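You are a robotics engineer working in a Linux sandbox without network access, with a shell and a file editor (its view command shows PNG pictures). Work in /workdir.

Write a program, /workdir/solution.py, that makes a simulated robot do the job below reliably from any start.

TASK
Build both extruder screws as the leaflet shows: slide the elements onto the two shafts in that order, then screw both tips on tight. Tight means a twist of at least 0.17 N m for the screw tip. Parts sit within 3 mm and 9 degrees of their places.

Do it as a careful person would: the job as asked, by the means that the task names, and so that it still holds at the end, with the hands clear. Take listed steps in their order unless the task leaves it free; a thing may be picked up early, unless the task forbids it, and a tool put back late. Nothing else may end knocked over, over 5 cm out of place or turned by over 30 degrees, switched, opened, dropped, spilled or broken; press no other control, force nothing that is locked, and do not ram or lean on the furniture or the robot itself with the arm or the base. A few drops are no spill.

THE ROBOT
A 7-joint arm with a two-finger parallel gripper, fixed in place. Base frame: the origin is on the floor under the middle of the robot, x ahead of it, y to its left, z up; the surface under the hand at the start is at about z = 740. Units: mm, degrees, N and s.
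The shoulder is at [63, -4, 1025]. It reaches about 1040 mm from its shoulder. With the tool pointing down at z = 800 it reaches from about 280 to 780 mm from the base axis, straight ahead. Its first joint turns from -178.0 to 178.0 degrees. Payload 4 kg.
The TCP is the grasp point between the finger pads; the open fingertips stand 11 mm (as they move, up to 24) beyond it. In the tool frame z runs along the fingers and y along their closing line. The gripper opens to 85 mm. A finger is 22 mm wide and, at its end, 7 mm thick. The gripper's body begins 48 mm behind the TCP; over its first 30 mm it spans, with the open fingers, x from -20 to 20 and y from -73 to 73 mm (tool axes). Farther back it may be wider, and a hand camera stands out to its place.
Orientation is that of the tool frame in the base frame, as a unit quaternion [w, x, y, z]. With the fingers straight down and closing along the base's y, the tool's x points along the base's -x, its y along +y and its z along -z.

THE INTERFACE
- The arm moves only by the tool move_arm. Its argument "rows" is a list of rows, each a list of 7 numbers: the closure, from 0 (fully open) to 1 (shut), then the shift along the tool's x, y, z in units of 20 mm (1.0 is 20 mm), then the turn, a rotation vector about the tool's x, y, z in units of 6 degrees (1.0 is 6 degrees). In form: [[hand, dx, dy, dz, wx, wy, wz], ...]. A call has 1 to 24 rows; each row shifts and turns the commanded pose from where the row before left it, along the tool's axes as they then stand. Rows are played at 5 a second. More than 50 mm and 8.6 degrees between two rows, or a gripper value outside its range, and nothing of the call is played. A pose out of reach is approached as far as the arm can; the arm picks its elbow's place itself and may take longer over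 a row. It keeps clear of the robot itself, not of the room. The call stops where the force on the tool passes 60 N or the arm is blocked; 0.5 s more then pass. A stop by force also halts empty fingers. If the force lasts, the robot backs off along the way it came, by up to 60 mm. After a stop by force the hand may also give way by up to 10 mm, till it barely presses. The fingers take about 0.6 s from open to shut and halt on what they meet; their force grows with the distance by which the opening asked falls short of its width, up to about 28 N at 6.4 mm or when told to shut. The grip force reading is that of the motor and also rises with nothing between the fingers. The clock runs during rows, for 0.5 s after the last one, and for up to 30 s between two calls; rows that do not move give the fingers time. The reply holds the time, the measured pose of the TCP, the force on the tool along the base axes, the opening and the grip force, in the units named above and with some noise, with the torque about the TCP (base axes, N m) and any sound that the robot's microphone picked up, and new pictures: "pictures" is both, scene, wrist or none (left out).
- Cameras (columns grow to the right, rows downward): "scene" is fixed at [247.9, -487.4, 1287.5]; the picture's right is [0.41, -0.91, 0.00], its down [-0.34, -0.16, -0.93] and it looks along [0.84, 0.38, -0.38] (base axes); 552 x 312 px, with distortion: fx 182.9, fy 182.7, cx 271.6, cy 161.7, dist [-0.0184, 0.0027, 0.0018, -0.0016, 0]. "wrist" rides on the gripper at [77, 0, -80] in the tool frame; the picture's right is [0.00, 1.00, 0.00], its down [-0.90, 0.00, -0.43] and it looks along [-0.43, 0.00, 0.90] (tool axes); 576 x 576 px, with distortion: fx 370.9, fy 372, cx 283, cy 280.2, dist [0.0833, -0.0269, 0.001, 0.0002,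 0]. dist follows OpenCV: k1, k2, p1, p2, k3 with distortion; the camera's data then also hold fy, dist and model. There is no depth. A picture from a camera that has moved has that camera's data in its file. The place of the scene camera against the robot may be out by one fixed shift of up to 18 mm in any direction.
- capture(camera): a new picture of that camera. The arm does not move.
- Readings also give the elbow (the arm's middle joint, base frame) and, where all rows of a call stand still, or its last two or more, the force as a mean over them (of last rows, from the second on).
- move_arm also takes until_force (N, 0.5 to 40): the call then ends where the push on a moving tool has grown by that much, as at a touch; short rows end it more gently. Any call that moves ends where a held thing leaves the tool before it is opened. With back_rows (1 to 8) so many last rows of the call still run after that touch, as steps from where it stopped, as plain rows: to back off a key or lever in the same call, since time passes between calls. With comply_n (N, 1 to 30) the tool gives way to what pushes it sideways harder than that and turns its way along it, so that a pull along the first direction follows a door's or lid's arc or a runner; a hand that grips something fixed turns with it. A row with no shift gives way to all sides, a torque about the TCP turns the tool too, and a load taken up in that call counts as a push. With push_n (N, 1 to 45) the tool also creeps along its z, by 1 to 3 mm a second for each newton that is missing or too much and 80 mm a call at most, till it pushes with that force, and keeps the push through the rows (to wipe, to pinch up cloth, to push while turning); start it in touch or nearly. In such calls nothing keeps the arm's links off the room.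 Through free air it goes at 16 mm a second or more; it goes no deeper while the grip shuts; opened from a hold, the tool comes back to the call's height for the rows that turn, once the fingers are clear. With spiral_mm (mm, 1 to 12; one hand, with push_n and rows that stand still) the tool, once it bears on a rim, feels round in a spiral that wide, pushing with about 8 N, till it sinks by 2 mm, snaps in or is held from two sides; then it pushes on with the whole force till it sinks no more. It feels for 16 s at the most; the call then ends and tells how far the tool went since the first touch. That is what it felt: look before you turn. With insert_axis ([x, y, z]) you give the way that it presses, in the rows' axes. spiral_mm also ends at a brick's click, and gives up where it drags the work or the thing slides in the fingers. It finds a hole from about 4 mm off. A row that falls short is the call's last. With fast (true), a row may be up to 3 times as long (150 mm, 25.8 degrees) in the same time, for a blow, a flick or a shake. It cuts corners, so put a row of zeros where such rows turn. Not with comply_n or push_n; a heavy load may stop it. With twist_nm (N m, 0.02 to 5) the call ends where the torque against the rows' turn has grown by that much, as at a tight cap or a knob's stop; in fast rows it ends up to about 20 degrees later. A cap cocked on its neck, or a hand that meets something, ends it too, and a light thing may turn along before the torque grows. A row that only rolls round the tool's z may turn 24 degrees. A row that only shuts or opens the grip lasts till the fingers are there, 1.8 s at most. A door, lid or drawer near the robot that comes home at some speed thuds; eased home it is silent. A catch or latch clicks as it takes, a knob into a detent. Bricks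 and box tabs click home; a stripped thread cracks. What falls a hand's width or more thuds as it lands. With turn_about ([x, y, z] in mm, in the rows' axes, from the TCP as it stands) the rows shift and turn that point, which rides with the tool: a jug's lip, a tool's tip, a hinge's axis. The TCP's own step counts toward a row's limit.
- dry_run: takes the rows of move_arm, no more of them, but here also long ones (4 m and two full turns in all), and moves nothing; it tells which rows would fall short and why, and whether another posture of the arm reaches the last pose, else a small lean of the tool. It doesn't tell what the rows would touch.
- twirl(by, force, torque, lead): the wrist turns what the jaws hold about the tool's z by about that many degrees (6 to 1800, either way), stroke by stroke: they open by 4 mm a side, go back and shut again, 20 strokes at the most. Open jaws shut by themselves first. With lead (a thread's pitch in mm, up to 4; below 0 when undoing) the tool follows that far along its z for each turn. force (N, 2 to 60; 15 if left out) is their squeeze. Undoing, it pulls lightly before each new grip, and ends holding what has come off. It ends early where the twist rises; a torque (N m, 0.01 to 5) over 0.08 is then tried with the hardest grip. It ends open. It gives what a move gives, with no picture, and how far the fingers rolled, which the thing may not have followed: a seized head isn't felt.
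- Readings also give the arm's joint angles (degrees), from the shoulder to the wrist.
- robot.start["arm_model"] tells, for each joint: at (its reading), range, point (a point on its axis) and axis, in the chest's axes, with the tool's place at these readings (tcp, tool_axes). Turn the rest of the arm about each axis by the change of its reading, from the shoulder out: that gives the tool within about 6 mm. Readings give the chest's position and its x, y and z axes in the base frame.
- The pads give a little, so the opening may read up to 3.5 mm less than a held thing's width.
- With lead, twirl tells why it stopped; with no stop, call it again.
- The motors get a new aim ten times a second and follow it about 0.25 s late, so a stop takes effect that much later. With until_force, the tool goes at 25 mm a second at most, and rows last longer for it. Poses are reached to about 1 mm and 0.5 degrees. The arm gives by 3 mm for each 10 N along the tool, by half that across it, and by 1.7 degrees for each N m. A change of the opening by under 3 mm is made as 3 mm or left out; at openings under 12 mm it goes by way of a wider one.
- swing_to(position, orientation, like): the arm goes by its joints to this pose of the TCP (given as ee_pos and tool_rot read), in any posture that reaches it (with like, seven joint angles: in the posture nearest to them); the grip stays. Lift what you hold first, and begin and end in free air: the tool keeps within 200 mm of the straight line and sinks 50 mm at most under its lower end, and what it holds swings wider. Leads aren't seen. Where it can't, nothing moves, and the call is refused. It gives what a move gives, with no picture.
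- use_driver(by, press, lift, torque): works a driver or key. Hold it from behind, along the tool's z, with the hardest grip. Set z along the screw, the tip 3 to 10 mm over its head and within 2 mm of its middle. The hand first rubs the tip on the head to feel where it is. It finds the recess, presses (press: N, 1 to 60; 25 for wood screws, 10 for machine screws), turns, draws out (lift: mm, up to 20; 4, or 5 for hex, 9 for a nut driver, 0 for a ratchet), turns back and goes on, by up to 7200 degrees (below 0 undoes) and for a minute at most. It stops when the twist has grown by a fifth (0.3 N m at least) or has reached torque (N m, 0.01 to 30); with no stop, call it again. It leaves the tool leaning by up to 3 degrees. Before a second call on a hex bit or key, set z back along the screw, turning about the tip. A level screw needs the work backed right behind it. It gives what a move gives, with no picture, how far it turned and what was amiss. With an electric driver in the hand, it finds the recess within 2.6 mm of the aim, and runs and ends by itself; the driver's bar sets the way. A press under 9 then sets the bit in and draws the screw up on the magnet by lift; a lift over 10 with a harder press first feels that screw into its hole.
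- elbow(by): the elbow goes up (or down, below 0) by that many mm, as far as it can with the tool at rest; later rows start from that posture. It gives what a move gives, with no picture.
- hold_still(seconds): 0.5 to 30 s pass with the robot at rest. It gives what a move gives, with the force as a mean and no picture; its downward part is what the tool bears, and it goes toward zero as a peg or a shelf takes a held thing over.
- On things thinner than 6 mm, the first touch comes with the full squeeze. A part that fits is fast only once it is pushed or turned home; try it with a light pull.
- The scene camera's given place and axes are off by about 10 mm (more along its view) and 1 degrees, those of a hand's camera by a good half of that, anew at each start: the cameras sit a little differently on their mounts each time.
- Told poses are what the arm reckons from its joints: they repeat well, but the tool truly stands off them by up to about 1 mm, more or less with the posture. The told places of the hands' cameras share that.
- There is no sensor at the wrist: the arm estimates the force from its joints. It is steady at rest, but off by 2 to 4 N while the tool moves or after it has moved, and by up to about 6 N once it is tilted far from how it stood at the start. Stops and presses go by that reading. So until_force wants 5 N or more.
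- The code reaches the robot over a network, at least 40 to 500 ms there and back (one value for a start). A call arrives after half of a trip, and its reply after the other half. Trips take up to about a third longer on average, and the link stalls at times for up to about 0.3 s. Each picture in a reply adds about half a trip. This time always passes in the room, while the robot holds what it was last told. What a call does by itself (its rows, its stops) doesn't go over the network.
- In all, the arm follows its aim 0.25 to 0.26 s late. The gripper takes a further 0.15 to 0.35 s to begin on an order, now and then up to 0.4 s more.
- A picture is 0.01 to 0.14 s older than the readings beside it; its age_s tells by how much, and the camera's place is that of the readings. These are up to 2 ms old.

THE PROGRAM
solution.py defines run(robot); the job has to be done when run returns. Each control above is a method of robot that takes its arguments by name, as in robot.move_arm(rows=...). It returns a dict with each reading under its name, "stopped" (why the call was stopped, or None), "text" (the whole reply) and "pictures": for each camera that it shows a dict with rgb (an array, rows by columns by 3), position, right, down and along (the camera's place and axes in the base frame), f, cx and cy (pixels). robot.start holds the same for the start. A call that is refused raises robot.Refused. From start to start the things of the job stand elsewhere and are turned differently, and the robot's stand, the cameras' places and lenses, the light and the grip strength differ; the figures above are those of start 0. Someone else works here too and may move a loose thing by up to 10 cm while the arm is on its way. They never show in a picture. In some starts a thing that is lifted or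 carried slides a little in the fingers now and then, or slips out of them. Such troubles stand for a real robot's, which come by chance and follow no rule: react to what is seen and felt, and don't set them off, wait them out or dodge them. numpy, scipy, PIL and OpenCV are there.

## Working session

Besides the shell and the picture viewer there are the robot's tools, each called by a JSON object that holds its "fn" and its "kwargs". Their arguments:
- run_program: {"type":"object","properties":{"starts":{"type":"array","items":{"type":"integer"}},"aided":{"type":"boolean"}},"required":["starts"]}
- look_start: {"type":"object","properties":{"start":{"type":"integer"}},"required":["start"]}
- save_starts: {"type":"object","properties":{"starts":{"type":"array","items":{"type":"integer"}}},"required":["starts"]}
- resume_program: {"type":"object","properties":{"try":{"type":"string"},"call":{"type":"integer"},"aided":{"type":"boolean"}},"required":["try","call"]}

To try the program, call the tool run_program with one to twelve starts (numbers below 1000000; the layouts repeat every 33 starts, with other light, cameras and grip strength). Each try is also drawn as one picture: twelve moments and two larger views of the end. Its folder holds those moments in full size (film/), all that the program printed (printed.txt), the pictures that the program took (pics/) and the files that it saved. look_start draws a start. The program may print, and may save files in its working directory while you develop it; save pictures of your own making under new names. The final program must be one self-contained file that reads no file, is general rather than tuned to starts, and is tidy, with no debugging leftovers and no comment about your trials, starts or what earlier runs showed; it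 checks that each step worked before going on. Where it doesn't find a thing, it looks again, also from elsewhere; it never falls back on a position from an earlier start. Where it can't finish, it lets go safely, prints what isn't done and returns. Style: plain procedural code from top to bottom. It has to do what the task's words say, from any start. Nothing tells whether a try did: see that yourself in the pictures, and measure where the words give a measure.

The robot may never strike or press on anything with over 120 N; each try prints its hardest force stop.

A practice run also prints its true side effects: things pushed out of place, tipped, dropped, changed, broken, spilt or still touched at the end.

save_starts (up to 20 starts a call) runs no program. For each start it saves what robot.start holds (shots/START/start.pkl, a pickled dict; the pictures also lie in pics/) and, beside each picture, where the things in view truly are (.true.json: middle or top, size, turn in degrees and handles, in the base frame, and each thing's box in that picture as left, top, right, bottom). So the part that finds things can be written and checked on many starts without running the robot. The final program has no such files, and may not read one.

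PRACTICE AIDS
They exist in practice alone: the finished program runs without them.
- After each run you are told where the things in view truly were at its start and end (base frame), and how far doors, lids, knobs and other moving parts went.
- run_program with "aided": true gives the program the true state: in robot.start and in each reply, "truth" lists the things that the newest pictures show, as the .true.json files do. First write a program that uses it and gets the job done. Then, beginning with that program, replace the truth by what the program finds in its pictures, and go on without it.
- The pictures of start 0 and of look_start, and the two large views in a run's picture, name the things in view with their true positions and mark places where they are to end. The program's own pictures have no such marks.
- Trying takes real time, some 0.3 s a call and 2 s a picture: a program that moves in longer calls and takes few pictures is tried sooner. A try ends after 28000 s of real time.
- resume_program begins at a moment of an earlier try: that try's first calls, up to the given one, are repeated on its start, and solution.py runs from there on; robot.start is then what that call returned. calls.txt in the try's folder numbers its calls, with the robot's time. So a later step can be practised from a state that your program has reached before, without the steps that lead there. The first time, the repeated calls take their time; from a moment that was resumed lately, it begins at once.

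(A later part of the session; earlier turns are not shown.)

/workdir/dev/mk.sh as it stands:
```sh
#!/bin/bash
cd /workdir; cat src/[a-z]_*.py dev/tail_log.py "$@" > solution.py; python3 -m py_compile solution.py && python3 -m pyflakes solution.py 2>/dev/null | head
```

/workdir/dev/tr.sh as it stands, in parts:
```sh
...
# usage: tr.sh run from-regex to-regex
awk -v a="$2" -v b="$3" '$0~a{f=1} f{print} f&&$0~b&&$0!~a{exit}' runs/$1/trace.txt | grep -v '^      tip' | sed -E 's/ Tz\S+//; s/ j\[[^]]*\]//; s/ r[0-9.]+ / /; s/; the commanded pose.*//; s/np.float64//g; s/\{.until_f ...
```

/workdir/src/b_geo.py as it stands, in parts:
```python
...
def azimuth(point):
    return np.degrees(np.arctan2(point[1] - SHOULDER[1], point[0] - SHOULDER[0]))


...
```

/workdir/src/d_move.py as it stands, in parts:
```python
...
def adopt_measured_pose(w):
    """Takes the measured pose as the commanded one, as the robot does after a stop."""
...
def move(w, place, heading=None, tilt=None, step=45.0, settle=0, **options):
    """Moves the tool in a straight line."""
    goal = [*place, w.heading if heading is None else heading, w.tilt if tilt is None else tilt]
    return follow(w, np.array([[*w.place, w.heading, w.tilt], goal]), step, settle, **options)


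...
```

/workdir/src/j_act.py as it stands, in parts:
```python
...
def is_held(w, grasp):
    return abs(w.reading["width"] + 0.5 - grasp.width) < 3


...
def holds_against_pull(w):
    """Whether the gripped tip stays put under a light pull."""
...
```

{"fn": "run_program", "kwargs": {"starts": [34,36,56,61,60,62,64,33,41,42,58,50]}}

```text
start 34: the program ran to its end; ended at 1054 s after 475 calls; force stops 0; side effects: none; picture: runs/037_start34/film.png
truly, at the start (base frame, mm): conveying element middle [641.0, 256.0, 753.0], turned -159.0 degrees; kneading block middle [751.0, 66.0, 750.0], turned 176.0 degrees; reverse element middle [769.0, 197.0, 747.0], turned 93.0 degrees; conveying element middle [555.0, 414.0, 753.0], turned -111.0 degrees; mixing element middle [504.0, -42.0, 748.0], turned 13.0 degrees; kneading block middle [562.0, 112.0, 750.0], turned -67.0 degrees; conveying element middle [691.0, 133.0, 753.0], turned 106.0 degrees; conveying element middle [598.0, -289.0, 753.0], turned -7.0 degrees; kneading block middle [490.0, -218.0, 750.0], turned -15.0 degrees; reverse element middle [717.0, -316.0, 747.0], turned 104.0 degrees; conveying element middle [736.0, -209.0, 753.0], turned -136.0 degrees; mixing element middle [443.0, -319.0, 748.0], turned -92.0 degrees; kneading block middle [580.0, 51.0, 750.0], turned -101.0 degrees; conveying element middle [746.0, -118.0, 753.0], turned 167.0 degrees; screw tip middle [552.0, -37.0, 754.0], turned -84.0 degrees; screw tip middle [494.0, -117.0, 754.0], turned 8.0 degrees
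truly, at the end (base frame, mm): conveying element middle [640.0, 45.0, 789.0], turned 90.0 degrees; kneading block middle [640.0, 45.0, 812.0], turned 89.0 degrees; reverse element middle [640.0, 45.0, 829.0], turned 88.0 degrees; conveying element middle [640.0, 45.0, 911.0], turned 86.0 degrees; mixing element middle [640.0, -45.0, 870.0], turned 27.0 degrees; kneading block middle [640.0, 45.0, 888.0], turned -93.0 degrees; conveying element middle [640.0, -45.0, 911.0], turned 86.0 degrees; conveying element middle [640.0, -45.0, 849.0], turned 88.0 degrees; kneading block middle [640.0, -45.0, 812.0], turned 89.0 degrees; reverse element middle [640.0, -45.0, 829.0], turned -91.0 degrees; conveying element middle [640.0, 45.0, 849.0], turned -92.0 degrees; mixing element middle [640.0, 45.0, 870.0], turned -150.0 degrees; kneading block middle [640.0, -45.0, 888.0], turned -93.0 degrees; conveying element middle [640.0, -45.0, 789.0], turned -91.0 degrees; screw tip middle [640.0, 45.0, 938.0], turned 61.0 degrees; screw tip middle [640.0, -45.0, 938.0], turned 94.0 degrees
Both screws are built and their tips are tight.

start 36: the program ran to its end; ended at 968 s after 413 calls; force stops 0; side effects: none; picture: runs/037_start36/film.png
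truly, at the start (base frame, mm): conveying element middle [619.0, 262.0, 753.0], turned -70.0 degrees; kneading block middle [461.0, -158.0, 750.0], turned -96.0 degrees; reverse element middle [535.0, 254.0, 747.0], turned 29.0 degrees; conveying element middle [677.0, 137.0, 753.0], turned 88.0 degrees; mixing element middle [476.0, -86.0, 748.0], turned -45.0 degrees; kneading block middle [741.0, 277.0, 750.0], turned 44.0 degrees; conveying element middle [460.0, 113.0, 753.0], turned -131.0 degrees; conveying element middle [698.0, 24.0, 753.0], turned 100.0 degrees; kneading block middle [413.0, -1.0, 750.0], turned 40.0 degrees; reverse element middle [509.0, 167.0, 747.0], turned -175.0 degrees; conveying element middle [624.0, -258.0, 753.0], turned 139.0 degrees; mixing element middle [560.0, -144.0, 748.0], turned -54.0 degrees; kneading block middle [688.0, -176.0, 750.0], turned 162.0 degrees; conveying element middle [685.0, -31.0, 753.0], turned 139.0 degrees; screw tip middle [572.0, 335.0, 754.0], turned -92.0 degrees; screw tip middle [626.0, -57.0, 754.0], turned -168.0 degrees
truly, at the end (base frame, mm): conveying element middle [590.0, 95.0, 789.0], turned -90.0 degrees; kneading block middle [590.0, 95.0, 888.0], turned -93.0 degrees; reverse element middle [590.0, 5.0, 829.0], turned 88.0 degrees; conveying element middle [590.0, 95.0, 911.0], turned 87.0 degrees; mixing element middle [590.0, 5.0, 870.0], turned 87.0 degrees; kneading block middle [590.0, 5.0, 812.0], turned 89.0 degrees; conveying element middle [590.0, 5.0, 911.0], turned 86.0 degrees; conveying element middle [590.0, 5.0, 789.0], turned 89.0 degrees; kneading block middle [590.0, 5.0, 888.0], turned -93.0 degrees; reverse element middle [590.0, 95.0, 829.0], turned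 88.0 degrees; conveying element middle [590.0, 5.0, 849.0], turned -92.0 degrees; mixing element middle [590.0, 95.0, 870.0], turned -33.0 degrees; kneading block middle [590.0, 95.0, 812.0], turned 89.0 degrees; conveying element middle [590.0, 95.0, 849.0], turned 88.0 degrees; screw tip middle [590.0, 95.0, 938.0], turned -39.0 degrees; screw tip middle [590.0, 5.0, 938.0], turned -23.0 degrees
Both screws are built and their tips are tight.

start 56: the program ran to its end; ended at 949 s after 458 calls; force stops 0; side effects: none; picture: runs/037_start56/film.png
truly, at the start (base frame, mm): conveying element middle [456.0, -62.0, 753.0], turned 149.0 degrees; kneading block middle [653.0, -400.0, 750.0], turned 27.0 degrees; reverse element middle [558.0, -131.0, 747.0], turned -119.0 degrees; conveying element middle [612.0, -180.0, 753.0], turned -86.0 degrees; mixing element middle [337.0, -185.0, 748.0], turned -178.0 degrees; kneading block middle [687.0, -293.0, 750.0], turned 140.0 degrees; conveying element middle [400.0, -331.0, 753.0], turned 49.0 degrees; conveying element middle [396.0, -526.0, 753.0], turned -7.0 degrees; kneading block middle [554.0, -506.0, 750.0], turned -71.0 degrees; reverse element middle [267.0, -315.0, 747.0], turned -120.0 degrees; conveying element middle [328.0, -341.0, 753.0], turned -119.0 degrees; mixing element middle [242.0, -697.0, 748.0], turned 63.0 degrees; kneading block middle [414.0, -624.0, 750.0], turned -179.0 degrees; conveying element middle [576.0, -397.0, 753.0], turned -79.0 degrees; screw tip middle [526.0, -230.0, 754.0], turned 133.0 degrees; screw tip middle [465.0, -456.0, 754.0], turned -59.0 degrees
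truly, at the end (base frame, mm): conveying element middle [484.0, -350.0, 911.0], turned -140.0 degrees; kneading block middle [484.0, -350.0, 888.0], turned 41.0 degrees; reverse element middle [484.0, -350.0, 829.0], turned -137.0 degrees; conveying element middle [421.0, -414.0, 789.0], turned -137.0 degrees; mixing element middle [421.0, -414.0, 870.0], turned -80.0 degrees; kneading block middle [421.0, -414.0, 812.0], turned -137.0 degrees; conveying element middle [421.0, -414.0, 911.0], turned 39.0 degrees; conveying element middle [484.0, -350.0, 849.0], turned 43.0 degrees; kneading block middle [484.0, -350.0, 812.0], turned -137.0 degrees; reverse element middle [421.0, -414.0, 829.0], turned -137.0 degrees; conveying element middle [421.0, -414.0, 849.0], turned -138.0 degrees; mixing element middle [484.0, -350.0, 870.0], turned 101.0 degrees; kneading block middle [421.0, -414.0, 888.0], turned -139.0 degrees; conveying element middle [484.0, -350.0, 789.0], turned -136.0 degrees; screw tip middle [484.0, -350.0, 938.0], turned -172.0 degrees; screw tip middle [421.0, -414.0, 938.0], turned -20.0 degrees
Both screws are built and their tips are tight.

start 61: the program ran to its end; ended at 904 s after 426 calls; force stops 0; side effects: none; picture: runs/037_start61/film.png
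truly, at the start (base frame, mm): conveying element middle [787.0, 67.0, 753.0], turned -176.0 degrees; kneading block middle [796.0, 280.0, 750.0], turned -16.0 degrees; reverse element middle [552.0, 39.0, 747.0], turned 125.0 degrees; conveying element middle [738.0, 95.0, 753.0], turned 168.0 degrees; mixing element middle [678.0, -186.0, 748.0], turned -13.0 degrees; kneading block middle [753.0, -12.0, 750.0], turned 68.0 degrees; conveying element middle [752.0, -168.0, 753.0], turned -20.0 degrees; conveying element middle [517.0, -272.0, 753.0], turned 102.0 degrees; kneading block middle [602.0, -284.0, 750.0], turned -79.0 degrees; reverse element middle [723.0, -100.0, 747.0], turned 105.0 degrees; conveying element middle [562.0, -105.0, 753.0], turned 83.0 degrees; mixing element middle [700.0, -20.0, 748.0], turned -167.0 degrees; kneading block middle [795.0, -255.0, 750.0], turned 169.0 degrees; conveying element middle [701.0, -394.0, 753.0], turned -177.0 degrees; screw tip middle [461.0, -93.0, 754.0], turned -144.0 degrees; screw tip middle [705.0, -284.0, 754.0], turned -76.0 degrees
truly, at the end (base frame, mm): conveying element middle [640.0, -95.0, 789.0], turned -92.0 degrees; kneading block middle [640.0, -95.0, 812.0], turned 88.0 degrees; reverse element middle [640.0, -5.0, 829.0], turned 88.0 degrees; conveying element middle [640.0, -95.0, 849.0], turned -93.0 degrees; mixing element middle [640.0, -5.0, 870.0], turned -93.0 degrees; kneading block middle [640.0, -5.0, 888.0], turned 86.0 degrees; conveying element middle [640.0, -5.0, 849.0], turned -93.0 degrees; conveying element middle [640.0, -5.0, 789.0], turned 90.0 degrees; kneading block middle [640.0, -5.0, 812.0], turned -91.0 degrees; reverse element middle [640.0, -95.0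, 829.0], turned -91.0 degrees; conveying element middle [640.0, -95.0, 911.0], turned 84.0 degrees; mixing element middle [640.0, -95.0, 870.0], turned -94.0 degrees; kneading block middle [640.0, -95.0, 888.0], turned 86.0 degrees; conveying element middle [640.0, -5.0, 911.0], turned -94.0 degrees; screw tip middle [640.0, -5.0, 938.0], turned -70.0 degrees; screw tip middle [640.0, -95.0, 938.0], turned -44.0 degrees
Both screws are built and their tips are tight.

start 60: the program ran to its end; ended at 885 s after 402 calls; force stops 0; side effects: none; picture: runs/037_start60/film.png
truly, at the start (base frame, mm): conveying element middle [407.0, 190.0, 753.0], turned -4.0 degrees; kneading block middle [366.0, -190.0, 750.0], turned -89.0 degrees; reverse element middle [435.0, 95.0, 747.0], turned 166.0 degrees; conveying element middle [685.0, 115.0, 753.0], turned 105.0 degrees; mixing element middle [642.0, -125.0, 748.0], turned -14.0 degrees; kneading block middle [593.0, 208.0, 750.0], turned 18.0 degrees; conveying element middle [659.0, -39.0, 753.0], turned 122.0 degrees; conveying element middle [598.0, -358.0, 753.0], turned -100.0 degrees; kneading block middle [611.0, -207.0, 750.0], turned 136.0 degrees; reverse element middle [450.0, -378.0, 747.0], turned -57.0 degrees; conveying element middle [619.0, 127.0, 753.0], turned 134.0 degrees; mixing element middle [443.0, -69.0, 748.0], turned 125.0 degrees; kneading block middle [711.0, -330.0, 750.0], turned -69.0 degrees; conveying element middle [535.0, -257.0, 753.0], turned 155.0 degrees; screw tip middle [556.0, 99.0, 754.0], turned -151.0 degrees; screw tip middle [387.0, -109.0, 754.0], turned -110.0 degrees
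truly, at the end (base frame, mm): conveying element middle [540.0, -95.0, 911.0], turned 86.0 degrees; kneading block middle [540.0, -95.0, 888.0], turned -93.0 degrees; reverse element middle [540.0, -95.0, 829.0], turned -92.0 degrees; conveying element middle [540.0, -5.0, 849.0], turned 87.0 degrees; mixing element middle [540.0, -5.0, 870.0], turned 27.0 degrees; kneading block middle [540.0, -5.0, 812.0], turned -92.0 degrees; conveying element middle [540.0, -5.0, 789.0], turned 89.0 degrees; conveying element middle [540.0, -95.0, 789.0], turned -90.0 degrees; kneading block middle [540.0, -5.0, 888.0], turned -93.0 degrees; reverse element middle [540.0, -5.0, 829.0], turned -91.0 degrees; conveying element middle [540.0, -95.0, 849.0], turned -93.0 degrees; mixing element middle [540.0, -95.0, 870.0], turned 87.0 degrees; kneading block middle [540.0, -95.0, 812.0], turned 89.0 degrees; conveying element middle [540.0, -5.0, 911.0], turned 86.0 degrees; screw tip middle [540.0, -5.0, 938.0], turned -101.0 degrees; screw tip middle [540.0, -95.0, 938.0], turned -41.0 degrees
Both screws are built and their tips are tight.

start 62: the program ran to its end; ended at 924 s after 398 calls; force stops 0; side effects: none; picture: runs/037_start62/film.png
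truly, at the start (base frame, mm): conveying element middle [661.0, 138.0, 753.0], turned 17.0 degrees; kneading block middle [767.0, -108.0, 750.0], turned 88.0 degrees; reverse element middle [649.0, 255.0, 747.0], turned -126.0 degrees; conveying element middle [475.0, 36.0, 753.0], turned 3.0 degrees; mixing element middle [743.0, -53.0, 748.0], turned 151.0 degrees; kneading block middle [811.0, 176.0, 750.0], turned 159.0 degrees; conveying element middle [420.0, 150.0, 753.0], turned -56.0 degrees; conveying element middle [516.0, -283.0, 753.0], turned -131.0 degrees; kneading block middle [589.0, -295.0, 750.0], turned -139.0 degrees; reverse element middle [624.0, 89.0, 747.0], turned 179.0 degrees; conveying element middle [679.0, -209.0, 753.0], turned -109.0 degrees; mixing element middle [671.0, -303.0, 748.0], turned 105.0 degrees; kneading block middle [504.0, -104.0, 750.0], turned -36.0 degrees; conveying element middle [553.0, 2.0, 753.0], turned -122.0 degrees; screw tip middle [479.0, 93.0, 754.0], turned 67.0 degrees; screw tip middle [554.0, -175.0, 754.0], turned -72.0 degrees
truly, at the end (base frame, mm): conveying element middle [640.0, -5.0, 789.0], turned -92.0 degrees; kneading block middle [640.0, -5.0, 812.0], turned 88.0 degrees; reverse element middle [640.0, -5.0, 829.0], turned 86.0 degrees; conveying element middle [640.0, -95.0, 849.0], turned -90.0 degrees; mixing element middle [640.0, -95.0, 870.0], turned -149.0 degrees; kneading block middle [640.0, -95.0, 888.0], turned 90.0 degrees; conveying element middle [640.0, -5.0, 911.0], turned -95.0 degrees; conveying element middle [640.0, -95.0, 789.0], turned -90.0 degrees; kneading block middle [640.0, -95.0, 812.0], turned -90.0 degrees; reverse element middle [640.0, -95.0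, 829.0], turned -90.0 degrees; conveying element middle [640.0, -5.0, 849.0], turned 87.0 degrees; mixing element middle [640.0, -5.0, 870.0], turned 26.0 degrees; kneading block middle [640.0, -5.0, 888.0], turned 85.0 degrees; conveying element middle [640.0, -95.0, 911.0], turned -95.0 degrees; screw tip middle [640.0, -95.0, 942.0], turned -40.0 degrees; screw tip middle [640.0, -5.0, 938.0], turned -23.0 degrees
Both screws are built and their tips are tight.

start 64: the program ran to its end; ended at 973 s after 413 calls; force stops 0; side effects: none; picture: runs/037_start64/film.png
truly, at the start (base frame, mm): conveying element middle [417.0, 168.0, 753.0], turned 162.0 degrees; kneading block middle [499.0, 250.0, 750.0], turned -108.0 degrees; reverse element middle [596.0, 233.0, 747.0], turned -132.0 degrees; conveying element middle [749.0, 75.0, 753.0], turned -25.0 degrees; mixing element middle [676.0, 19.0, 748.0], turned -68.0 degrees; kneading block middle [727.0, 152.0, 750.0], turned -70.0 degrees; conveying element middle [704.0, 242.0, 753.0], turned -52.0 degrees; conveying element middle [398.0, 5.0, 753.0], turned 149.0 degrees; kneading block middle [383.0, -62.0, 750.0], turned 79.0 degrees; reverse element middle [723.0, -120.0, 747.0], turned 82.0 degrees; conveying element middle [479.0, 146.0, 753.0], turned -174.0 degrees; mixing element middle [716.0, -210.0, 748.0], turned 27.0 degrees; kneading block middle [438.0, -181.0, 750.0], turned -32.0 degrees; conveying element middle [580.0, -156.0, 753.0], turned 64.0 degrees; screw tip middle [694.0, 356.0, 754.0], turned -56.0 degrees; screw tip middle [671.0, -73.0, 754.0], turned -1.0 degrees
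truly, at the end (base frame, mm): conveying element middle [590.0, 95.0, 911.0], turned -95.0 degrees; kneading block middle [590.0, 5.0, 812.0], turned -91.0 degrees; reverse element middle [590.0, 95.0, 829.0], turned -92.0 degrees; conveying element middle [590.0, 95.0, 789.0], turned -90.0 degrees; mixing element middle [590.0, 5.0, 870.0], turned -93.0 degrees; kneading block middle [590.0, 95.0, 812.0], turned -91.0 degrees; conveying element middle [590.0, 5.0, 789.0], turned -91.0 degrees; conveying element middle [590.0, 5.0, 911.0], turned -94.0 degrees; kneading block middle [590.0, 5.0, 888.0], turned 88.0 degrees; reverse element middle [590.0, 5.0, 829.0], turned 89.0 degrees; conveying element middle [590.0, 5.0, 849.0], turned -92.0 degrees; mixing element middle [590.0, 95.0, 870.0], turned -31.0 degrees; kneading block middle [590.0, 95.0, 888.0], turned -94.0 degrees; conveying element middle [590.0, 95.0, 849.0], turned 88.0 degrees; screw tip middle [590.0, 5.0, 938.0], turned 73.0 degrees; screw tip middle [590.0, 95.0, 938.0], turned 92.0 degrees
Both screws are built and their tips are tight.

start 33: the program ran to its end; ended at 866 s after 415 calls; force stops 0; side effects: none; picture: runs/037_start33/film.png
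truly, at the start (base frame, mm): conveying element middle [577.0, 146.0, 753.0], turned -73.0 degrees; kneading block middle [509.0, 79.0, 750.0], turned 66.0 degrees; reverse element middle [558.0, 296.0, 747.0], turned 42.0 degrees; conveying element middle [617.0, 392.0, 753.0], turned 20.0 degrees; mixing element middle [772.0, 278.0, 748.0], turned -178.0 degrees; kneading block middle [715.0, 39.0, 750.0], turned -53.0 degrees; conveying element middle [658.0, 181.0, 753.0], turned -160.0 degrees; conveying element middle [758.0, -195.0, 753.0], turned -96.0 degrees; kneading block middle [712.0, -46.0, 750.0], turned 178.0 degrees; reverse element middle [612.0, -364.0, 747.0], turned 12.0 degrees; conveying element middle [682.0, -113.0, 753.0], turned 168.0 degrees; mixing element middle [455.0, -29.0, 748.0], turned -31.0 degrees; kneading block middle [513.0, -117.0, 750.0], turned -150.0 degrees; conveying element middle [695.0, -184.0, 753.0], turned -19.0 degrees; screw tip middle [722.0, 174.0, 754.0], turned -36.0 degrees; screw tip middle [419.0, -172.0, 754.0], turned 140.0 degrees
truly, at the end (base frame, mm): conveying element middle [590.0, 45.0, 911.0], turned -95.0 degrees; kneading block middle [590.0, -45.0, 888.0], turned 86.0 degrees; reverse element middle [590.0, 45.0, 829.0], turned -91.0 degrees; conveying element middle [590.0, -45.0, 911.0], turned 86.0 degrees; mixing element middle [590.0, 45.0, 870.0], turned 147.0 degrees; kneading block middle [590.0, -45.0, 812.0], turned -91.0 degrees; conveying element middle [590.0, 46.0, 789.0], turned 89.0 degrees; conveying element middle [590.0, 45.0, 849.0], turned -92.0 degrees; kneading block middle [590.0, 45.0, 812.0], turned 89.0 degrees; reverse element middle [590.0, -45.0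, 829.0], turned 88.0 degrees; conveying element middle [590.0, -45.0, 849.0], turned -93.0 degrees; mixing element middle [590.0, -45.0, 870.0], turned 87.0 degrees; kneading block middle [590.0, 45.0, 888.0], turned 86.0 degrees; conveying element middle [590.0, -45.0, 789.0], turned 89.0 degrees; screw tip middle [590.0, -45.0, 938.0], turned 3.0 degrees; screw tip middle [590.0, 45.0, 938.0], turned -123.0 degrees
Both screws are built and their tips are tight.

start 41: the program ran to its end; ended at 952 s after 422 calls; force stops 0; side effects: none; picture: runs/037_start41/film.png
truly, at the start (base frame, mm): conveying element middle [492.0, 45.0, 753.0], turned -118.0 degrees; kneading block middle [520.0, 144.0, 750.0], turned 142.0 degrees; reverse element middle [574.0, 224.0, 747.0], turned 69.0 degrees; conveying element middle [382.0, 207.0, 753.0], turned 170.0 degrees; mixing element middle [683.0, 158.0, 748.0], turned 17.0 degrees; kneading block middle [560.0, 362.0, 750.0], turned 15.0 degrees; conveying element middle [557.0, -195.0, 753.0], turned 178.0 degrees; conveying element middle [511.0, -248.0, 753.0], turned 124.0 degrees; kneading block middle [495.0, -38.0, 750.0], turned -14.0 degrees; reverse element middle [540.0, -115.0, 747.0], turned -160.0 degrees; conveying element middle [507.0, -332.0, 753.0], turned -154.0 degrees; mixing element middle [725.0, 70.0, 748.0], turned -26.0 degrees; kneading block middle [715.0, -260.0, 750.0], turned 155.0 degrees; conveying element middle [643.0, -172.0, 753.0], turned -28.0 degrees; screw tip middle [712.0, -47.0, 754.0], turned 80.0 degrees; screw tip middle [661.0, -17.0, 754.0], turned 43.0 degrees
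truly, at the end (base frame, mm): conveying element middle [590.0, 45.0, 911.0], turned -93.0 degrees; kneading block middle [590.0, 45.0, 888.0], turned -92.0 degrees; reverse element middle [590.0, 45.0, 829.0], turned 89.0 degrees; conveying element middle [590.0, -45.0, 911.0], turned -94.0 degrees; mixing element middle [590.0, -45.0, 870.0], turned 88.0 degrees; kneading block middle [590.0, -45.0, 812.0], turned 89.0 degrees; conveying element middle [590.0, -45.0, 789.0], turned -90.0 degrees; conveying element middle [590.0, 45.0, 849.0], turned 89.0 degrees; kneading block middle [590.0, 45.0, 812.0], turned -91.0 degrees; reverse element middle [590.0, -45.0, 829.0], turned -91.0 degrees; conveying element middle [590.0, -45.0, 849.0], turned -92.0 degrees; mixing element middle [590.0, 45.0, 870.0], turned -32.0 degrees; kneading block middle [590.0, -45.0, 888.0], turned 87.0 degrees; conveying element middle [590.0, 45.0, 789.0], turned -90.0 degrees; screw tip middle [590.0, 45.0, 938.0], turned 160.0 degrees; screw tip middle [590.0, -45.0, 938.0], turned 127.0 degrees
Both screws are built and their tips are tight.

start 42: the program ran to its end; ended at 988 s after 448 calls; force stops 0; side effects: none; picture: runs/037_start42/film.png
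truly, at the start (base frame, mm): conveying element middle [637.0, 181.0, 753.0], turned 159.0 degrees; kneading block middle [541.0, -211.0, 750.0], turned 51.0 degrees; reverse element middle [663.0, 98.0, 747.0], turned 79.0 degrees; conveying element middle [487.0, 42.0, 753.0], turned -162.0 degrees; mixing element middle [540.0, -12.0, 748.0], turned -61.0 degrees; kneading block middle [495.0, 213.0, 750.0], turned 102.0 degrees; conveying element middle [717.0, 127.0, 753.0], turned 156.0 degrees; conveying element middle [727.0, -212.0, 753.0], turned 178.0 degrees; kneading block middle [743.0, -40.0, 750.0], turned -152.0 degrees; reverse element middle [776.0, 44.0, 747.0], turned -49.0 degrees; conveying element middle [573.0, 40.0, 753.0], turned 177.0 degrees; mixing element middle [797.0, -95.0, 748.0], turned -154.0 degrees; kneading block middle [649.0, -186.0, 750.0], turned -147.0 degrees; conveying element middle [684.0, -410.0, 753.0], turned 50.0 degrees; screw tip middle [743.0, 336.0, 754.0], turned -151.0 degrees; screw tip middle [794.0, -274.0, 754.0], turned 5.0 degrees
truly, at the end (base frame, mm): conveying element middle [640.0, -5.0, 789.0], turned 89.0 degrees; kneading block middle [640.0, -95.0, 888.0], turned 86.0 degrees; reverse element middle [640.0, -95.0, 829.0], turned 88.0 degrees; conveying element middle [640.0, -5.0, 911.0], turned 86.0 degrees; mixing element middle [640.0, -95.0, 870.0], turned -93.0 degrees; kneading block middle [640.0, -95.0, 812.0], turned 89.0 degrees; conveying element middle [640.0, -5.0, 849.0], turned 89.0 degrees; conveying element middle [640.0, -95.0, 789.0], turned -90.0 degrees; kneading block middle [640.0, -5.0, 812.0], turned 89.0 degrees; reverse element middle [640.0, -5.0, 829.0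], turned -90.0 degrees; conveying element middle [640.0, -95.0, 911.0], turned -95.0 degrees; mixing element middle [640.0, -5.0, 870.0], turned -153.0 degrees; kneading block middle [640.0, -5.0, 888.0], turned 87.0 degrees; conveying element middle [640.0, -95.0, 849.0], turned 87.0 degrees; screw tip middle [640.0, -95.0, 938.0], turned -42.0 degrees; screw tip middle [640.0, -5.0, 938.0], turned -171.0 degrees
Both screws are built and their tips are tight.

start 58: the program ran to its end; ended at 926 s after 417 calls; force stops 0; side effects: none; picture: runs/037_start58/film.png
truly, at the start (base frame, mm): conveying element middle [493.0, -120.0, 753.0], turned 110.0 degrees; kneading block middle [743.0, -27.0, 750.0], turned -62.0 degrees; reverse element middle [655.0, -25.0, 747.0], turned -161.0 degrees; conveying element middle [434.0, -11.0, 753.0], turned 29.0 degrees; mixing element middle [721.0, 112.0, 748.0], turned -167.0 degrees; kneading block middle [486.0, 92.0, 750.0], turned 3.0 degrees; conveying element middle [510.0, 12.0, 753.0], turned 96.0 degrees; conveying element middle [682.0, -179.0, 753.0], turned 143.0 degrees; reverse element middle [700.0, -271.0, 747.0], turned 141.0 degrees; conveying element middle [744.0, 47.0, 753.0], turned 121.0 degrees; mixing element middle [809.0, -229.0, 748.0], turned 93.0 degrees; kneading block middle [609.0, -363.0, 750.0], turned -165.0 degrees; conveying element middle [590.0, -221.0, 753.0], turned 95.0 degrees; screw tip middle [675.0, 195.0, 754.0], turned 43.0 degrees; screw tip middle [672.0, -103.0, 754.0], turned 16.0 degrees
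truly, at the end (base frame, mm): conveying element middle [590.0, 45.0, 849.0], turned 88.0 degrees; kneading block middle [590.0, 45.0, 812.0], turned -91.0 degrees; reverse element middle [590.0, -45.0, 829.0], turned -93.0 degrees; conveying element middle [590.0, -45.0, 849.0], turned 87.0 degrees; mixing element middle [590.0, -45.0, 870.0], turned -93.0 degrees; kneading block middle [590.0, -45.0, 888.0], turned 86.0 degrees; conveying element middle [590.0, -45.0, 911.0], turned 86.0 degrees; conveying element middle [590.0, -45.0, 789.0], turned -91.0 degrees; kneading block middle [590.0, -45.0, 812.0], turned 88.0 degrees; reverse element middle [590.0, 45.0, 829.0], turned 88.0 degrees; conveying element middle [590.0, 45.0, 911.0], turned 85.0 degrees; mixing element middle [590.0, 45.0, 870.0], turned 87.0 degrees; kneading block middle [590.0, 45.0, 888.0], turned 86.0 degrees; conveying element middle [590.0, 45.0, 789.0], turned 90.0 degrees; screw tip middle [590.0, -45.0, 938.0], turned -34.0 degrees; screw tip middle [590.0, 45.0, 938.0], turned 93.0 degrees
Both screws are built and their tips are tight.

start 50: the program ran to its end; ended at 1002 s after 404 calls; force stops 0; side effects: none; picture: runs/037_start50/film.png
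truly, at the start (base frame, mm): conveying element middle [459.0, 408.0, 753.0], turned 54.0 degrees; kneading block middle [450.0, 115.0, 750.0], turned 112.0 degrees; reverse element middle [544.0, 420.0, 747.0], turned -165.0 degrees; conveying element middle [589.0, 314.0, 753.0], turned -105.0 degrees; mixing element middle [668.0, -18.0, 748.0], turned -138.0 degrees; kneading block middle [687.0, 69.0, 750.0], turned -15.0 degrees; conveying element middle [422.0, 272.0, 753.0], turned -87.0 degrees; conveying element middle [612.0, 193.0, 753.0], turned 96.0 degrees; kneading block middle [590.0, -154.0, 750.0], turned 135.0 degrees; reverse element middle [515.0, -100.0, 747.0], turned -124.0 degrees; conveying element middle [616.0, 99.0, 753.0], turned 166.0 degrees; mixing element middle [426.0, -59.0, 748.0], turned 164.0 degrees; kneading block middle [350.0, 40.0, 750.0], turned 51.0 degrees; conveying element middle [535.0, -320.0, 753.0], turned 141.0 degrees; screw tip middle [644.0, 261.0, 754.0], turned -92.0 degrees; screw tip middle [371.0, -169.0, 754.0], turned 118.0 degrees
truly, at the end (base frame, mm): conveying element middle [540.0, 5.0, 849.0], turned 87.0 degrees; kneading block middle [540.0, 95.0, 888.0], turned 86.0 degrees; reverse element middle [540.0, 5.0, 829.0], turned -93.0 degrees; conveying element middle [540.0, 95.0, 789.0], turned -91.0 degrees; mixing element middle [540.0, 95.0, 870.0], turned -93.0 degrees; kneading block middle [540.0, 95.0, 812.0], turned -91.0 degrees; conveying element middle [540.0, 5.0, 789.0], turned -90.0 degrees; conveying element middle [540.0, 95.0, 849.0], turned 88.0 degrees; kneading block middle [540.0, 5.0, 812.0], turned -90.0 degrees; reverse element middle [540.0, 95.0, 829.0],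 turned 88.0 degrees; conveying element middle [540.0, 5.0, 911.0], turned 86.0 degrees; mixing element middle [540.0, 5.0, 870.0], turned 147.0 degrees; kneading block middle [540.0, 5.0, 888.0], turned -93.0 degrees; conveying element middle [540.0, 95.0, 911.0], turned 89.0 degrees; screw tip middle [540.0, 5.0, 938.0], turned -45.0 degrees; screw tip middle [540.0, 95.0, 938.0], turned -133.0 degrees
Both screws are built and their tips are tight.
```

```bash
cd /workdir && ls runs/037_start62 runs/037_start62/film; tail -110 runs/037_start62/calls.txt | cut -c1-200
```

```text
runs/037_start62:
calls.txt
film
film.png
pics
printed.txt
solution.py

runs/037_start62/film:
00_0s.png
01_36s.png
02_77s.png
03_111s.png
04_156s.png
05_225s.png
06_311s.png
07_433s.png
08_600s.png
09_704s.png
10_828s.png
11_924s.png
289 613.3 s move_arm
290 615.8 s move_arm
291 617.3 s move_arm
292 619.2 s move_arm
293 622.7 s move_arm
294 622.9 s capture
295 625.5 s move_arm
296 628.4 s elbow
297 631.6 s move_arm
298 631.8 s capture
299 633.9 s move_arm
300 636.0 s move_arm
301 636.2 s capture
302 639.0 s move_arm
303 640.7 s move_arm
304 642.6 s move_arm
305 642.9 s capture
306 646.7 s move_arm
307 648.1 s move_arm
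308 650.8 s move_arm
309 656.0 s move_arm
310 657.2 s hold_still
311 658.5 s move_arm
312 659.8 s move_arm
313 665.0 s move_arm
314 666.0 s move_arm
315 670.9 s move_arm
316 675.9 s move_arm
317 676.8 s move_arm
318 681.8 s move_arm
319 686.8 s move_arm
320 687.7 s move_arm
321 692.9 s move_arm
322 698.0 s move_arm
323 698.9 s move_arm
324 704.3 s move_arm
325 709.2 s move_arm
326 710.1 s move_arm
327 715.0 s move_arm
328 719.9 s move_arm
329 720.9 s move_arm
330 726.1 s move_arm
331 731.1 s move_arm
332 732.0 s move_arm
333 737.2 s move_arm
334 742.1 s move_arm
335 743.0 s move_arm
336 748.4 s move_arm
337 752.8 s move_arm
338 753.7 s move_arm
339 755.2 s move_arm
340 758.7 s move_arm
341 761.8 s move_arm
342 762.8 s move_arm
343 764.3 s move_arm
344 765.3 s move_arm
345 766.8 s move_arm
346 768.2 s move_arm
347 770.9 s elbow
348 773.0 s move_arm
349 773.2 s capture
350 775.2 s move_arm
351 777.3 s move_arm
352 777.5 s capture
353 780.5 s move_arm
354 782.0 s move_arm
355 784.1 s move_arm
356 784.4 s capture
357 787.0 s move_arm
358 788.3 s move_arm
359 790.4 s move_arm
360 807.9 s move_arm
361 813.1 s move_arm
362 814.3 s hold_still
363 815.5 s move_arm
364 816.8 s move_arm
365 821.8 s move_arm
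366 822.7 s move_arm
367 827.7 s move_arm
368 833.1 s move_arm
369 834.0 s move_arm
370 839.0 s move_arm
371 843.8 s move_arm
372 844.7 s move_arm
373 849.7 s move_arm
374 855.1 s move_arm
375 856.1 s move_arm
376 861.4 s move_arm
377 866.2 s move_arm
378 867.1 s move_arm
379 872.2 s move_arm
380 877.2 s move_arm
381 878.2 s move_arm
382 883.4 s move_arm
383 888.4 s move_arm
384 889.4 s move_arm
385 894.4 s move_arm
386 899.4 s move_arm
387 900.4 s move_arm
388 905.4 s move_arm
389 909.0 s move_arm
390 910.1 s move_arm
391 911.6 s move_arm
392 915.1 s move_arm
393 918.3 s move_arm
394 919.2 s move_arm
395 920.7 s move_arm
396 921.7 s move_arm
397 923.0 s move_arm
398 924.3 s move_arm
```

View /workdir/runs/037_start62/film.png

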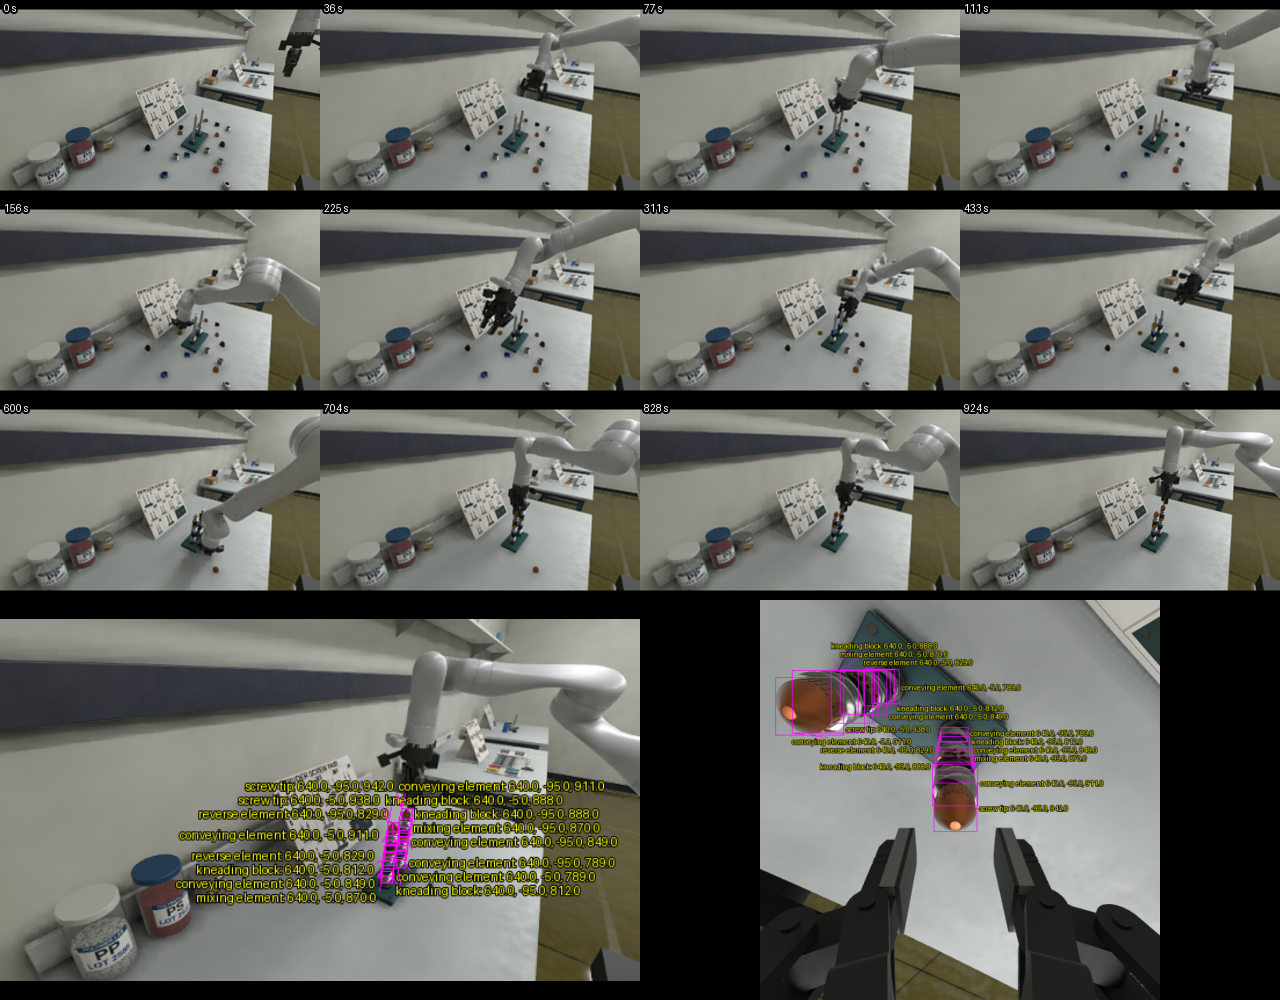

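```bash
cd /workdir && cat > dev/e_res.py <<'E'

def _run(robot):
    r=robot.start
    TR.write('START %s\n'%r['text'])
    w=SimpleNamespace(robot=robot,reading=r,closure=1.0,doubts=[])
    adopt_measured_pose(w)
    robot.capture(camera='wrist')
    TR.write('%s\n'%[(t['centre'],t['yaw'],t['tilt']) for t in robot.truth if t['name']=='screw tip'])
    def screw_tip():
        w.reading = w.robot.move_arm(rows=[[w.closure, 0, 0, 0, 0, 0, 0]] * 2, push_n=8, spiral_mm=4)
    screw_tip()
    robot.capture(camera='wrist')
    TR.write('%s\n'%[(t['centre'],t['yaw'],t['tilt']) for t in robot.truth if t['name']=='screw tip'])
E
dev/mk.sh dev/e_res.py; grep -h -A12 "spiral_mm" runs/03[3-6]_*/trace.txt | grep -c spiral; grep -l "spiral_mm" runs/0*/trace.txt | wc -l;  grep -h -B3 -A6 "spiral_mm" runs/03[3-6]_*/trace.txt | sed -E 's/ j\[[^]]*\]//; s/ r[0-9.]+ / /; s/; the commanded pose.*//; s/np.float64//g; s/\{.until_force.: 8\}//; s/ +$//' | cut -c1-330 | head -60
```

```text
5
6
      tip [(-160.0, 955.0)]
501  lower<start_thread t1057.8 [641.7, 93.5, 961.4] h89 t0 F[0.2, -1.3, 1.1] Tz0.09 w23.7 g26.9  stopped in row 7: the force on the tool changed by as much as was asked
      tip [(-160.0, 949.0)]
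502  start_thread<screw_tip t1062.7 [640.6, 96.1, 955.0] h89 t-0 F[1.1, -0.9, 0.7] Tz0.2 w23.7 g26.7 {'push_n': 8, 'spiral_mm': 4} stopped in row 2: it sank and bears again, or is held from two sides
      tip [(-161.0, 943.0)]
503  start_thread<screw_tip t1067.9 [640.6, 94.9, 954.4] h-71 t-0 F[-0.5, -2.7, 3.3] Tz0.18 w23.7 g26.2
      tip [(39.0, 942.0)]
504 hold_still holds_against_pull<start_thread t1069.1 [640.6, 94.9, 954.4] h-71 t-0 F[-0.3, -2.7, 3.2] Tz0.15 w23.7 g26.9 {'seconds': 0.5}
      tip [(39.0, 942.0)]
505  holds_against_pull<start_thread t1070.4 [640.7, 95.0, 954.4] h-71 t0 F[1.3, -2.5, -4.0] Tz0.16 w23.7 g27.2
--
      tip [(-162.0, 955.0)]
335  lower<start_thread t710.8 [591.2, -5.5, 961.4] h80 t0 F[-1.3, 1.4, 0.5] Tz0.19 w24.1 g25.6  stopped in row 7: the force on the tool changed by as much as was asked
      tip [(-162.0, 949.0)]
336  start_thread<screw_tip t716.2 [590.7, -2.4, 955.0] h80 t0 F[-1.2, 1.1, 1.9] Tz0.09 w24.1 g25.8 {'push_n': 8, 'spiral_mm': 4} stopped in row 2: it sank and bears again, or is held from two sides
      tip [(-162.0, 943.0)]
337  start_thread<screw_tip t721.4 [590.4, -7.6, 954.1] h-81 t0 F[-1.9, -5.0, 0.8] Tz-0.05 w24.1 g25.6
      tip [(38.0, 942.0)]
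338 hold_still holds_against_pull<start_thread t722.7 [590.4, -7.6, 954.1] h-81 t0 F[-2.1, -4.9, 1.1] Tz-0.07 w24.1 g25.8 {'seconds': 0.5}
      tip [(38.0, 942.0)]
339  holds_against_pull<start_thread t724.1 [590.5, -7.6, 954.1] h-81 t0 F[0.4, -5.6, -9.3] Tz-0.09 w24.1 g25.3
--
      tip [(163.0, 954.0)]
316  lower<start_thread t721.9 [592.5, 194.8, 961.6] h100 t0 F[-0.7, 1.0, 1.2] Tz0.09 w24.0 g39.2  stopped in row 7: the force on the tool changed by as much as was asked
      tip [(163.0, 949.0)]
317  start_thread<screw_tip t726.9 [590.2, 197.7, 955.4] h100 t-1 F[-0.4, 0.4, 0.1] Tz0.05 w24.0 g39.9 {'push_n': 8, 'spiral_mm': 4} stopped in row 2: it sank and bears again, or is held from two sides
      tip [(164.0, 943.0)]
318  start_thread<screw_tip t732.2 [591.5, 193.3, 954.8] h-60 t0 F[2.6, -4.5, 1.9] Tz-0.06 w24.0 g39.8
      tip [(4.0, 942.0)]
319 hold_still holds_against_pull<start_thread t733.6 [591.5, 193.3, 954.9] h-60 t0 F[2.1, -4.7, 2.5] Tz-0.07 w24.0 g40.0 {'seconds': 0.5}
      tip [(4.0, 942.0)]
320  holds_against_pull<start_thread t735.1 [591.5, 193.3, 954.9] h-60 t0 F[4.3, -4.9, -6.4] Tz-0.08 w24.0 g39.8
--
      tip [(-24.0, 954.0)]
531  lower<start_thread t1029.4 [540.7, 5.7, 959.9] h81 t0 F[-0.3, -0.9, -0.8] Tz-0.06 w23.6 g43.5  stopped in row 7: the force on the tool changed by as much as was asked
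      tip [(-24.0, 947.0)]
532  start_thread<screw_tip t1036.5 [540.0, 6.4, 955.4] h80 t0 F[-1.0, 0.2, 0.5] Tz0.04 w23.6 g43.3 {'push_n': 8, 'spiral_mm': 4} stopped in row 2: it sank and bears again, or is held from two sides
      tip [(-25.0, 943.0)]
533  start_thread<screw_tip t1041.4 [540.3, 4.3, 954.7] h-80 t0 F[1.5, -3.2, 1.5] Tz0.07 w23.6 g43.9
      tip [(175.0, 942.0)]
534 hold_still holds_against_pull<start_thread t1042.5 [540.3, 4.4, 954.7] h-80 t0 F[0.9, -3.3, 2.0] Tz0.05 w23.6 g43.8 {'seconds': 0.5}
      tip [(175.0, 942.0)]
535  holds_against_pull<start_thread t1043.6 [540.3, 4.4, 954.7] h-80 t0 F[3.9, -3.4, -8.8] Tz0.04 w23.6 g43.8
--
      tip [(-67.0, 955.0)]
479  lower<start_thread t1038.4 [591.0, 98.5, 961.0] h91 t0 F[2.9, -0.6, 4.6] Tz0.24 w23.4 g27.4  stopped in row 6: the force on the tool changed by as much as was asked
      tip [(-66.0, 949.0)]
480  start_thread<screw_tip t1043.0 [589.7, 94.9, 954.5] h91 t0 F[1.9, -1.5, 1.6] Tz0.13 w23.4 g27.9 {'push_n': 8, 'spiral_mm': 4} stopped in row 2: it sank and bears again, or is held from two sides
      tip [(-67.0, 943.0)]
481  start_thread<screw_tip t1048.2 [589.5, 95.5, 953.9] h-69 t0 F[1.7, 0.5, 6.8] Tz0.2 w23.4 g28.3
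      tip [(132.0, 942.0)]
482 hold_still holds_against_pull<start_thread t1049.5 [589.5, 95.6, 953.9] h-69 t0 F[1.7, 0.5, 6.8] Tz0.2 w23.4 g27.5 {'seconds': 0.5}
      tip [(132.0, 942.0)]
483  holds_against_pull<start_thread t1050.9 [589.5, 95.6, 954.0] h-69 t0 F[4.0, 0.9, -6.9] Tz0.18 w23.4 g27.4
```

{"fn": "resume_program", "kwargs": {"try": "037_start62", "call": 359, "aided": true}}

```text
start 62: the program ran to its end; ended at 809 s after 3 calls; force stops 0; side effects: ext tip0 is still touched; picture: runs/038_start62/film.png
truly, at the start (base frame, mm): conveying element middle [661.0, 138.0, 753.0], turned 17.0 degrees; kneading block middle [767.0, -108.0, 750.0], turned 88.0 degrees; reverse element middle [649.0, 255.0, 747.0], turned -126.0 degrees; conveying element middle [475.0, 36.0, 753.0], turned 3.0 degrees; mixing element middle [743.0, -53.0, 748.0], turned 151.0 degrees; kneading block middle [811.0, 176.0, 750.0], turned 159.0 degrees; conveying element middle [420.0, 150.0, 753.0], turned -56.0 degrees; conveying element middle [516.0, -283.0, 753.0], turned -131.0 degrees; kneading block middle [589.0, -295.0, 750.0], turned -139.0 degrees; reverse element middle [624.0, 89.0, 747.0], turned 179.0 degrees; conveying element middle [679.0, -209.0, 753.0], turned -109.0 degrees; mixing element middle [671.0, -303.0, 748.0], turned 105.0 degrees; kneading block middle [504.0, -104.0, 750.0], turned -36.0 degrees; conveying element middle [553.0, 2.0, 753.0], turned -122.0 degrees; screw tip middle [479.0, 93.0, 754.0], turned 67.0 degrees; screw tip middle [554.0, -175.0, 754.0], turned -72.0 degrees
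truly, at the end (base frame, mm): conveying element middle [640.0, -5.0, 789.0], turned -92.0 degrees; kneading block middle [640.0, -5.0, 812.0], turned 88.0 degrees; reverse element middle [640.0, -5.0, 829.0], turned 86.0 degrees; conveying element middle [640.0, -95.0, 849.0], turned -90.0 degrees; mixing element middle [640.0, -95.0, 870.0], turned -149.0 degrees; kneading block middle [640.0, -95.0, 888.0], turned 90.0 degrees; conveying element middle [640.0, -5.0, 911.0], turned -95.0 degrees; conveying element middle [640.0, -95.0, 789.0], turned -90.0 degrees; kneading block middle [640.0, -95.0, 812.0], turned -90.0 degrees; reverse element middle [640.0, -95.0, 829.0], turned -90.0 degrees; conveying element middle [640.0, -5.0, 849.0], turned 87.0 degrees; mixing element middle [640.0, -5.0, 870.0], turned 26.0 degrees; kneading block middle [640.0, -5.0, 888.0], turned 85.0 degrees; conveying element middle [640.0, -95.0, 911.0], turned -90.0 degrees; screw tip middle [640.0, -95.0, 943.0], turned 123.0 degrees; screw tip middle [640.0, -5.0, 938.0], turned -23.0 degrees
```

```bash
cd /workdir && cat runs/038_start62/trace.txt | cut -c1-700
```

```text
START time: 790.4
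ee_pos: [640.2, -95.6, 959.1]
tool_rot: [-0.001, 0.816, 0.578, 0.0]
ft_force: [-1.7, 0.3, 0.9]
ft_torque: [-0.05, -0.16, 0.02]
width: 24.1
gripper_force: 43.8
joint angles: [-18.7, 43.7, -20.3, 60.1, 14.1, 78.4, 71.5]
elbow: [331.8, -98.0, 1331.1]
joints allow a turn about the tool's z of: [280.0, -120.0]
chest position: [0.1, 0.1, 1024.7]
chest axes: [[1.0, 0.0, 0.0], [0.0, 1.0, 0.0], [0.0, 0.0, 1.0]]
stopped in row 7: the force on the tool changed by as much as was asked; the commanded pose now lies on the row's line, as far along as the tool got
[([640.0, -95.0, 947.0], 125.0, 0), ([640.0, -5.0, 938.0], -23.0, 0)]
2  screw_tip<_run_code t808.3 r492.1 [639.2, -96.0, 953.7] h72 t0 F[2.7, -0.2, 9.1] Tz-0.07 w23.8 g43.7 j[-19, 43, -20, 63, 14, 76, 73] {'push_n': 8, 'spiral_mm': 4}  ['the tool went since the first touch: [-0.4, -0.1, -1.3]']
      tip [(123.0, 943.0)]
[([640.0, -95.0, 943.0], 123.0, 0), ([640.0, -5.0, 938.0], -23.0, 0)]
cpu 1 real 18
```

```bash
cd /workdir && cat > dev/e_res.py <<'E'

def start_thread(w,grasp,shaft):
    ahead=azimuth(w.shafts[shaft])
    w.reading = w.robot.move_arm(rows=[[w.closure, 0, 0, 0, 0, 0, 0]] * 2, push_n=8, spiral_mm=4)
    adopt_measured_pose(w)
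    move(w, w.place - [0, 0, 2.5], ahead - 80, 0.0)
    return is_held(w, grasp) and holds_against_pull(w)
def _run(robot):
    r=robot.start
    w=SimpleNamespace(robot=robot,reading=r,closure=1.0,doubts=[],shafts=np.array([[0,0],[640.2,-95.6]]))
    adopt_measured_pose(w)
    robot.capture(camera='wrist')
    g=SimpleNamespace(kind='tip',tilt=0.0,back=0.0,width=24.0,opening=37.0)
    print(screw_tip(w,g,1),w.doubts)
    robot.capture(camera='wrist')
    TR.write('%s\n'%[(t['centre'],t['yaw'],t['tilt']) for t in robot.truth if t['name']=='screw tip'])
E
dev/mk.sh dev/e_res.py
```

```text
(no output)
```

{"fn": "resume_program", "kwargs": {"try": "037_start62", "call": 359, "aided": true}}

```text
start 62: the program ran to its end; ended at 924 s after 40 calls; force stops 0; side effects: none; picture: runs/039_start62/film.png
truly, at the start (base frame, mm): conveying element middle [661.0, 138.0, 753.0], turned 17.0 degrees; kneading block middle [767.0, -108.0, 750.0], turned 88.0 degrees; reverse element middle [649.0, 255.0, 747.0], turned -126.0 degrees; conveying element middle [475.0, 36.0, 753.0], turned 3.0 degrees; mixing element middle [743.0, -53.0, 748.0], turned 151.0 degrees; kneading block middle [811.0, 176.0, 750.0], turned 159.0 degrees; conveying element middle [420.0, 150.0, 753.0], turned -56.0 degrees; conveying element middle [516.0, -283.0, 753.0], turned -131.0 degrees; kneading block middle [589.0, -295.0, 750.0], turned -139.0 degrees; reverse element middle [624.0, 89.0, 747.0], turned 179.0 degrees; conveying element middle [679.0, -209.0, 753.0], turned -109.0 degrees; mixing element middle [671.0, -303.0, 748.0], turned 105.0 degrees; kneading block middle [504.0, -104.0, 750.0], turned -36.0 degrees; conveying element middle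 [553.0, 2.0, 753.0], turned -122.0 degrees; screw tip middle [479.0, 93.0, 754.0], turned 67.0 degrees; screw tip middle [554.0, -175.0, 754.0], turned -72.0 degrees
truly, at the end (base frame, mm): conveying element middle [640.0, -5.0, 789.0], turned -92.0 degrees; kneading block middle [640.0, -5.0, 812.0], turned 88.0 degrees; reverse element middle [640.0, -5.0, 829.0], turned 86.0 degrees; conveying element middle [640.0, -95.0, 849.0], turned -90.0 degrees; mixing element middle [640.0, -95.0, 870.0], turned -149.0 degrees; kneading block middle [640.0, -95.0, 888.0], turned 90.0 degrees; conveying element middle [640.0, -5.0, 911.0], turned -95.0 degrees; conveying element middle [640.0, -95.0, 789.0], turned -90.0 degrees; kneading block middle [640.0, -95.0, 812.0], turned -90.0 degrees; reverse element middle [640.0, -95.0, 829.0], turned -90.0 degrees; conveying element middle [640.0, -5.0, 849.0], turned 87.0 degrees; mixing element middle [640.0, -5.0, 870.0], turned 26.0 degrees; kneading block middle [640.0, -5.0, 888.0], turned 85.0 degrees; conveying element middle [640.0, -95.0, 911.0], turned -95.0 degrees; screw tip middle [640.0, -95.0, 942.0], turned -40.0 degrees; screw tip middle [640.0, -5.0, 938.0], turned -23.0 degrees
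True []
```

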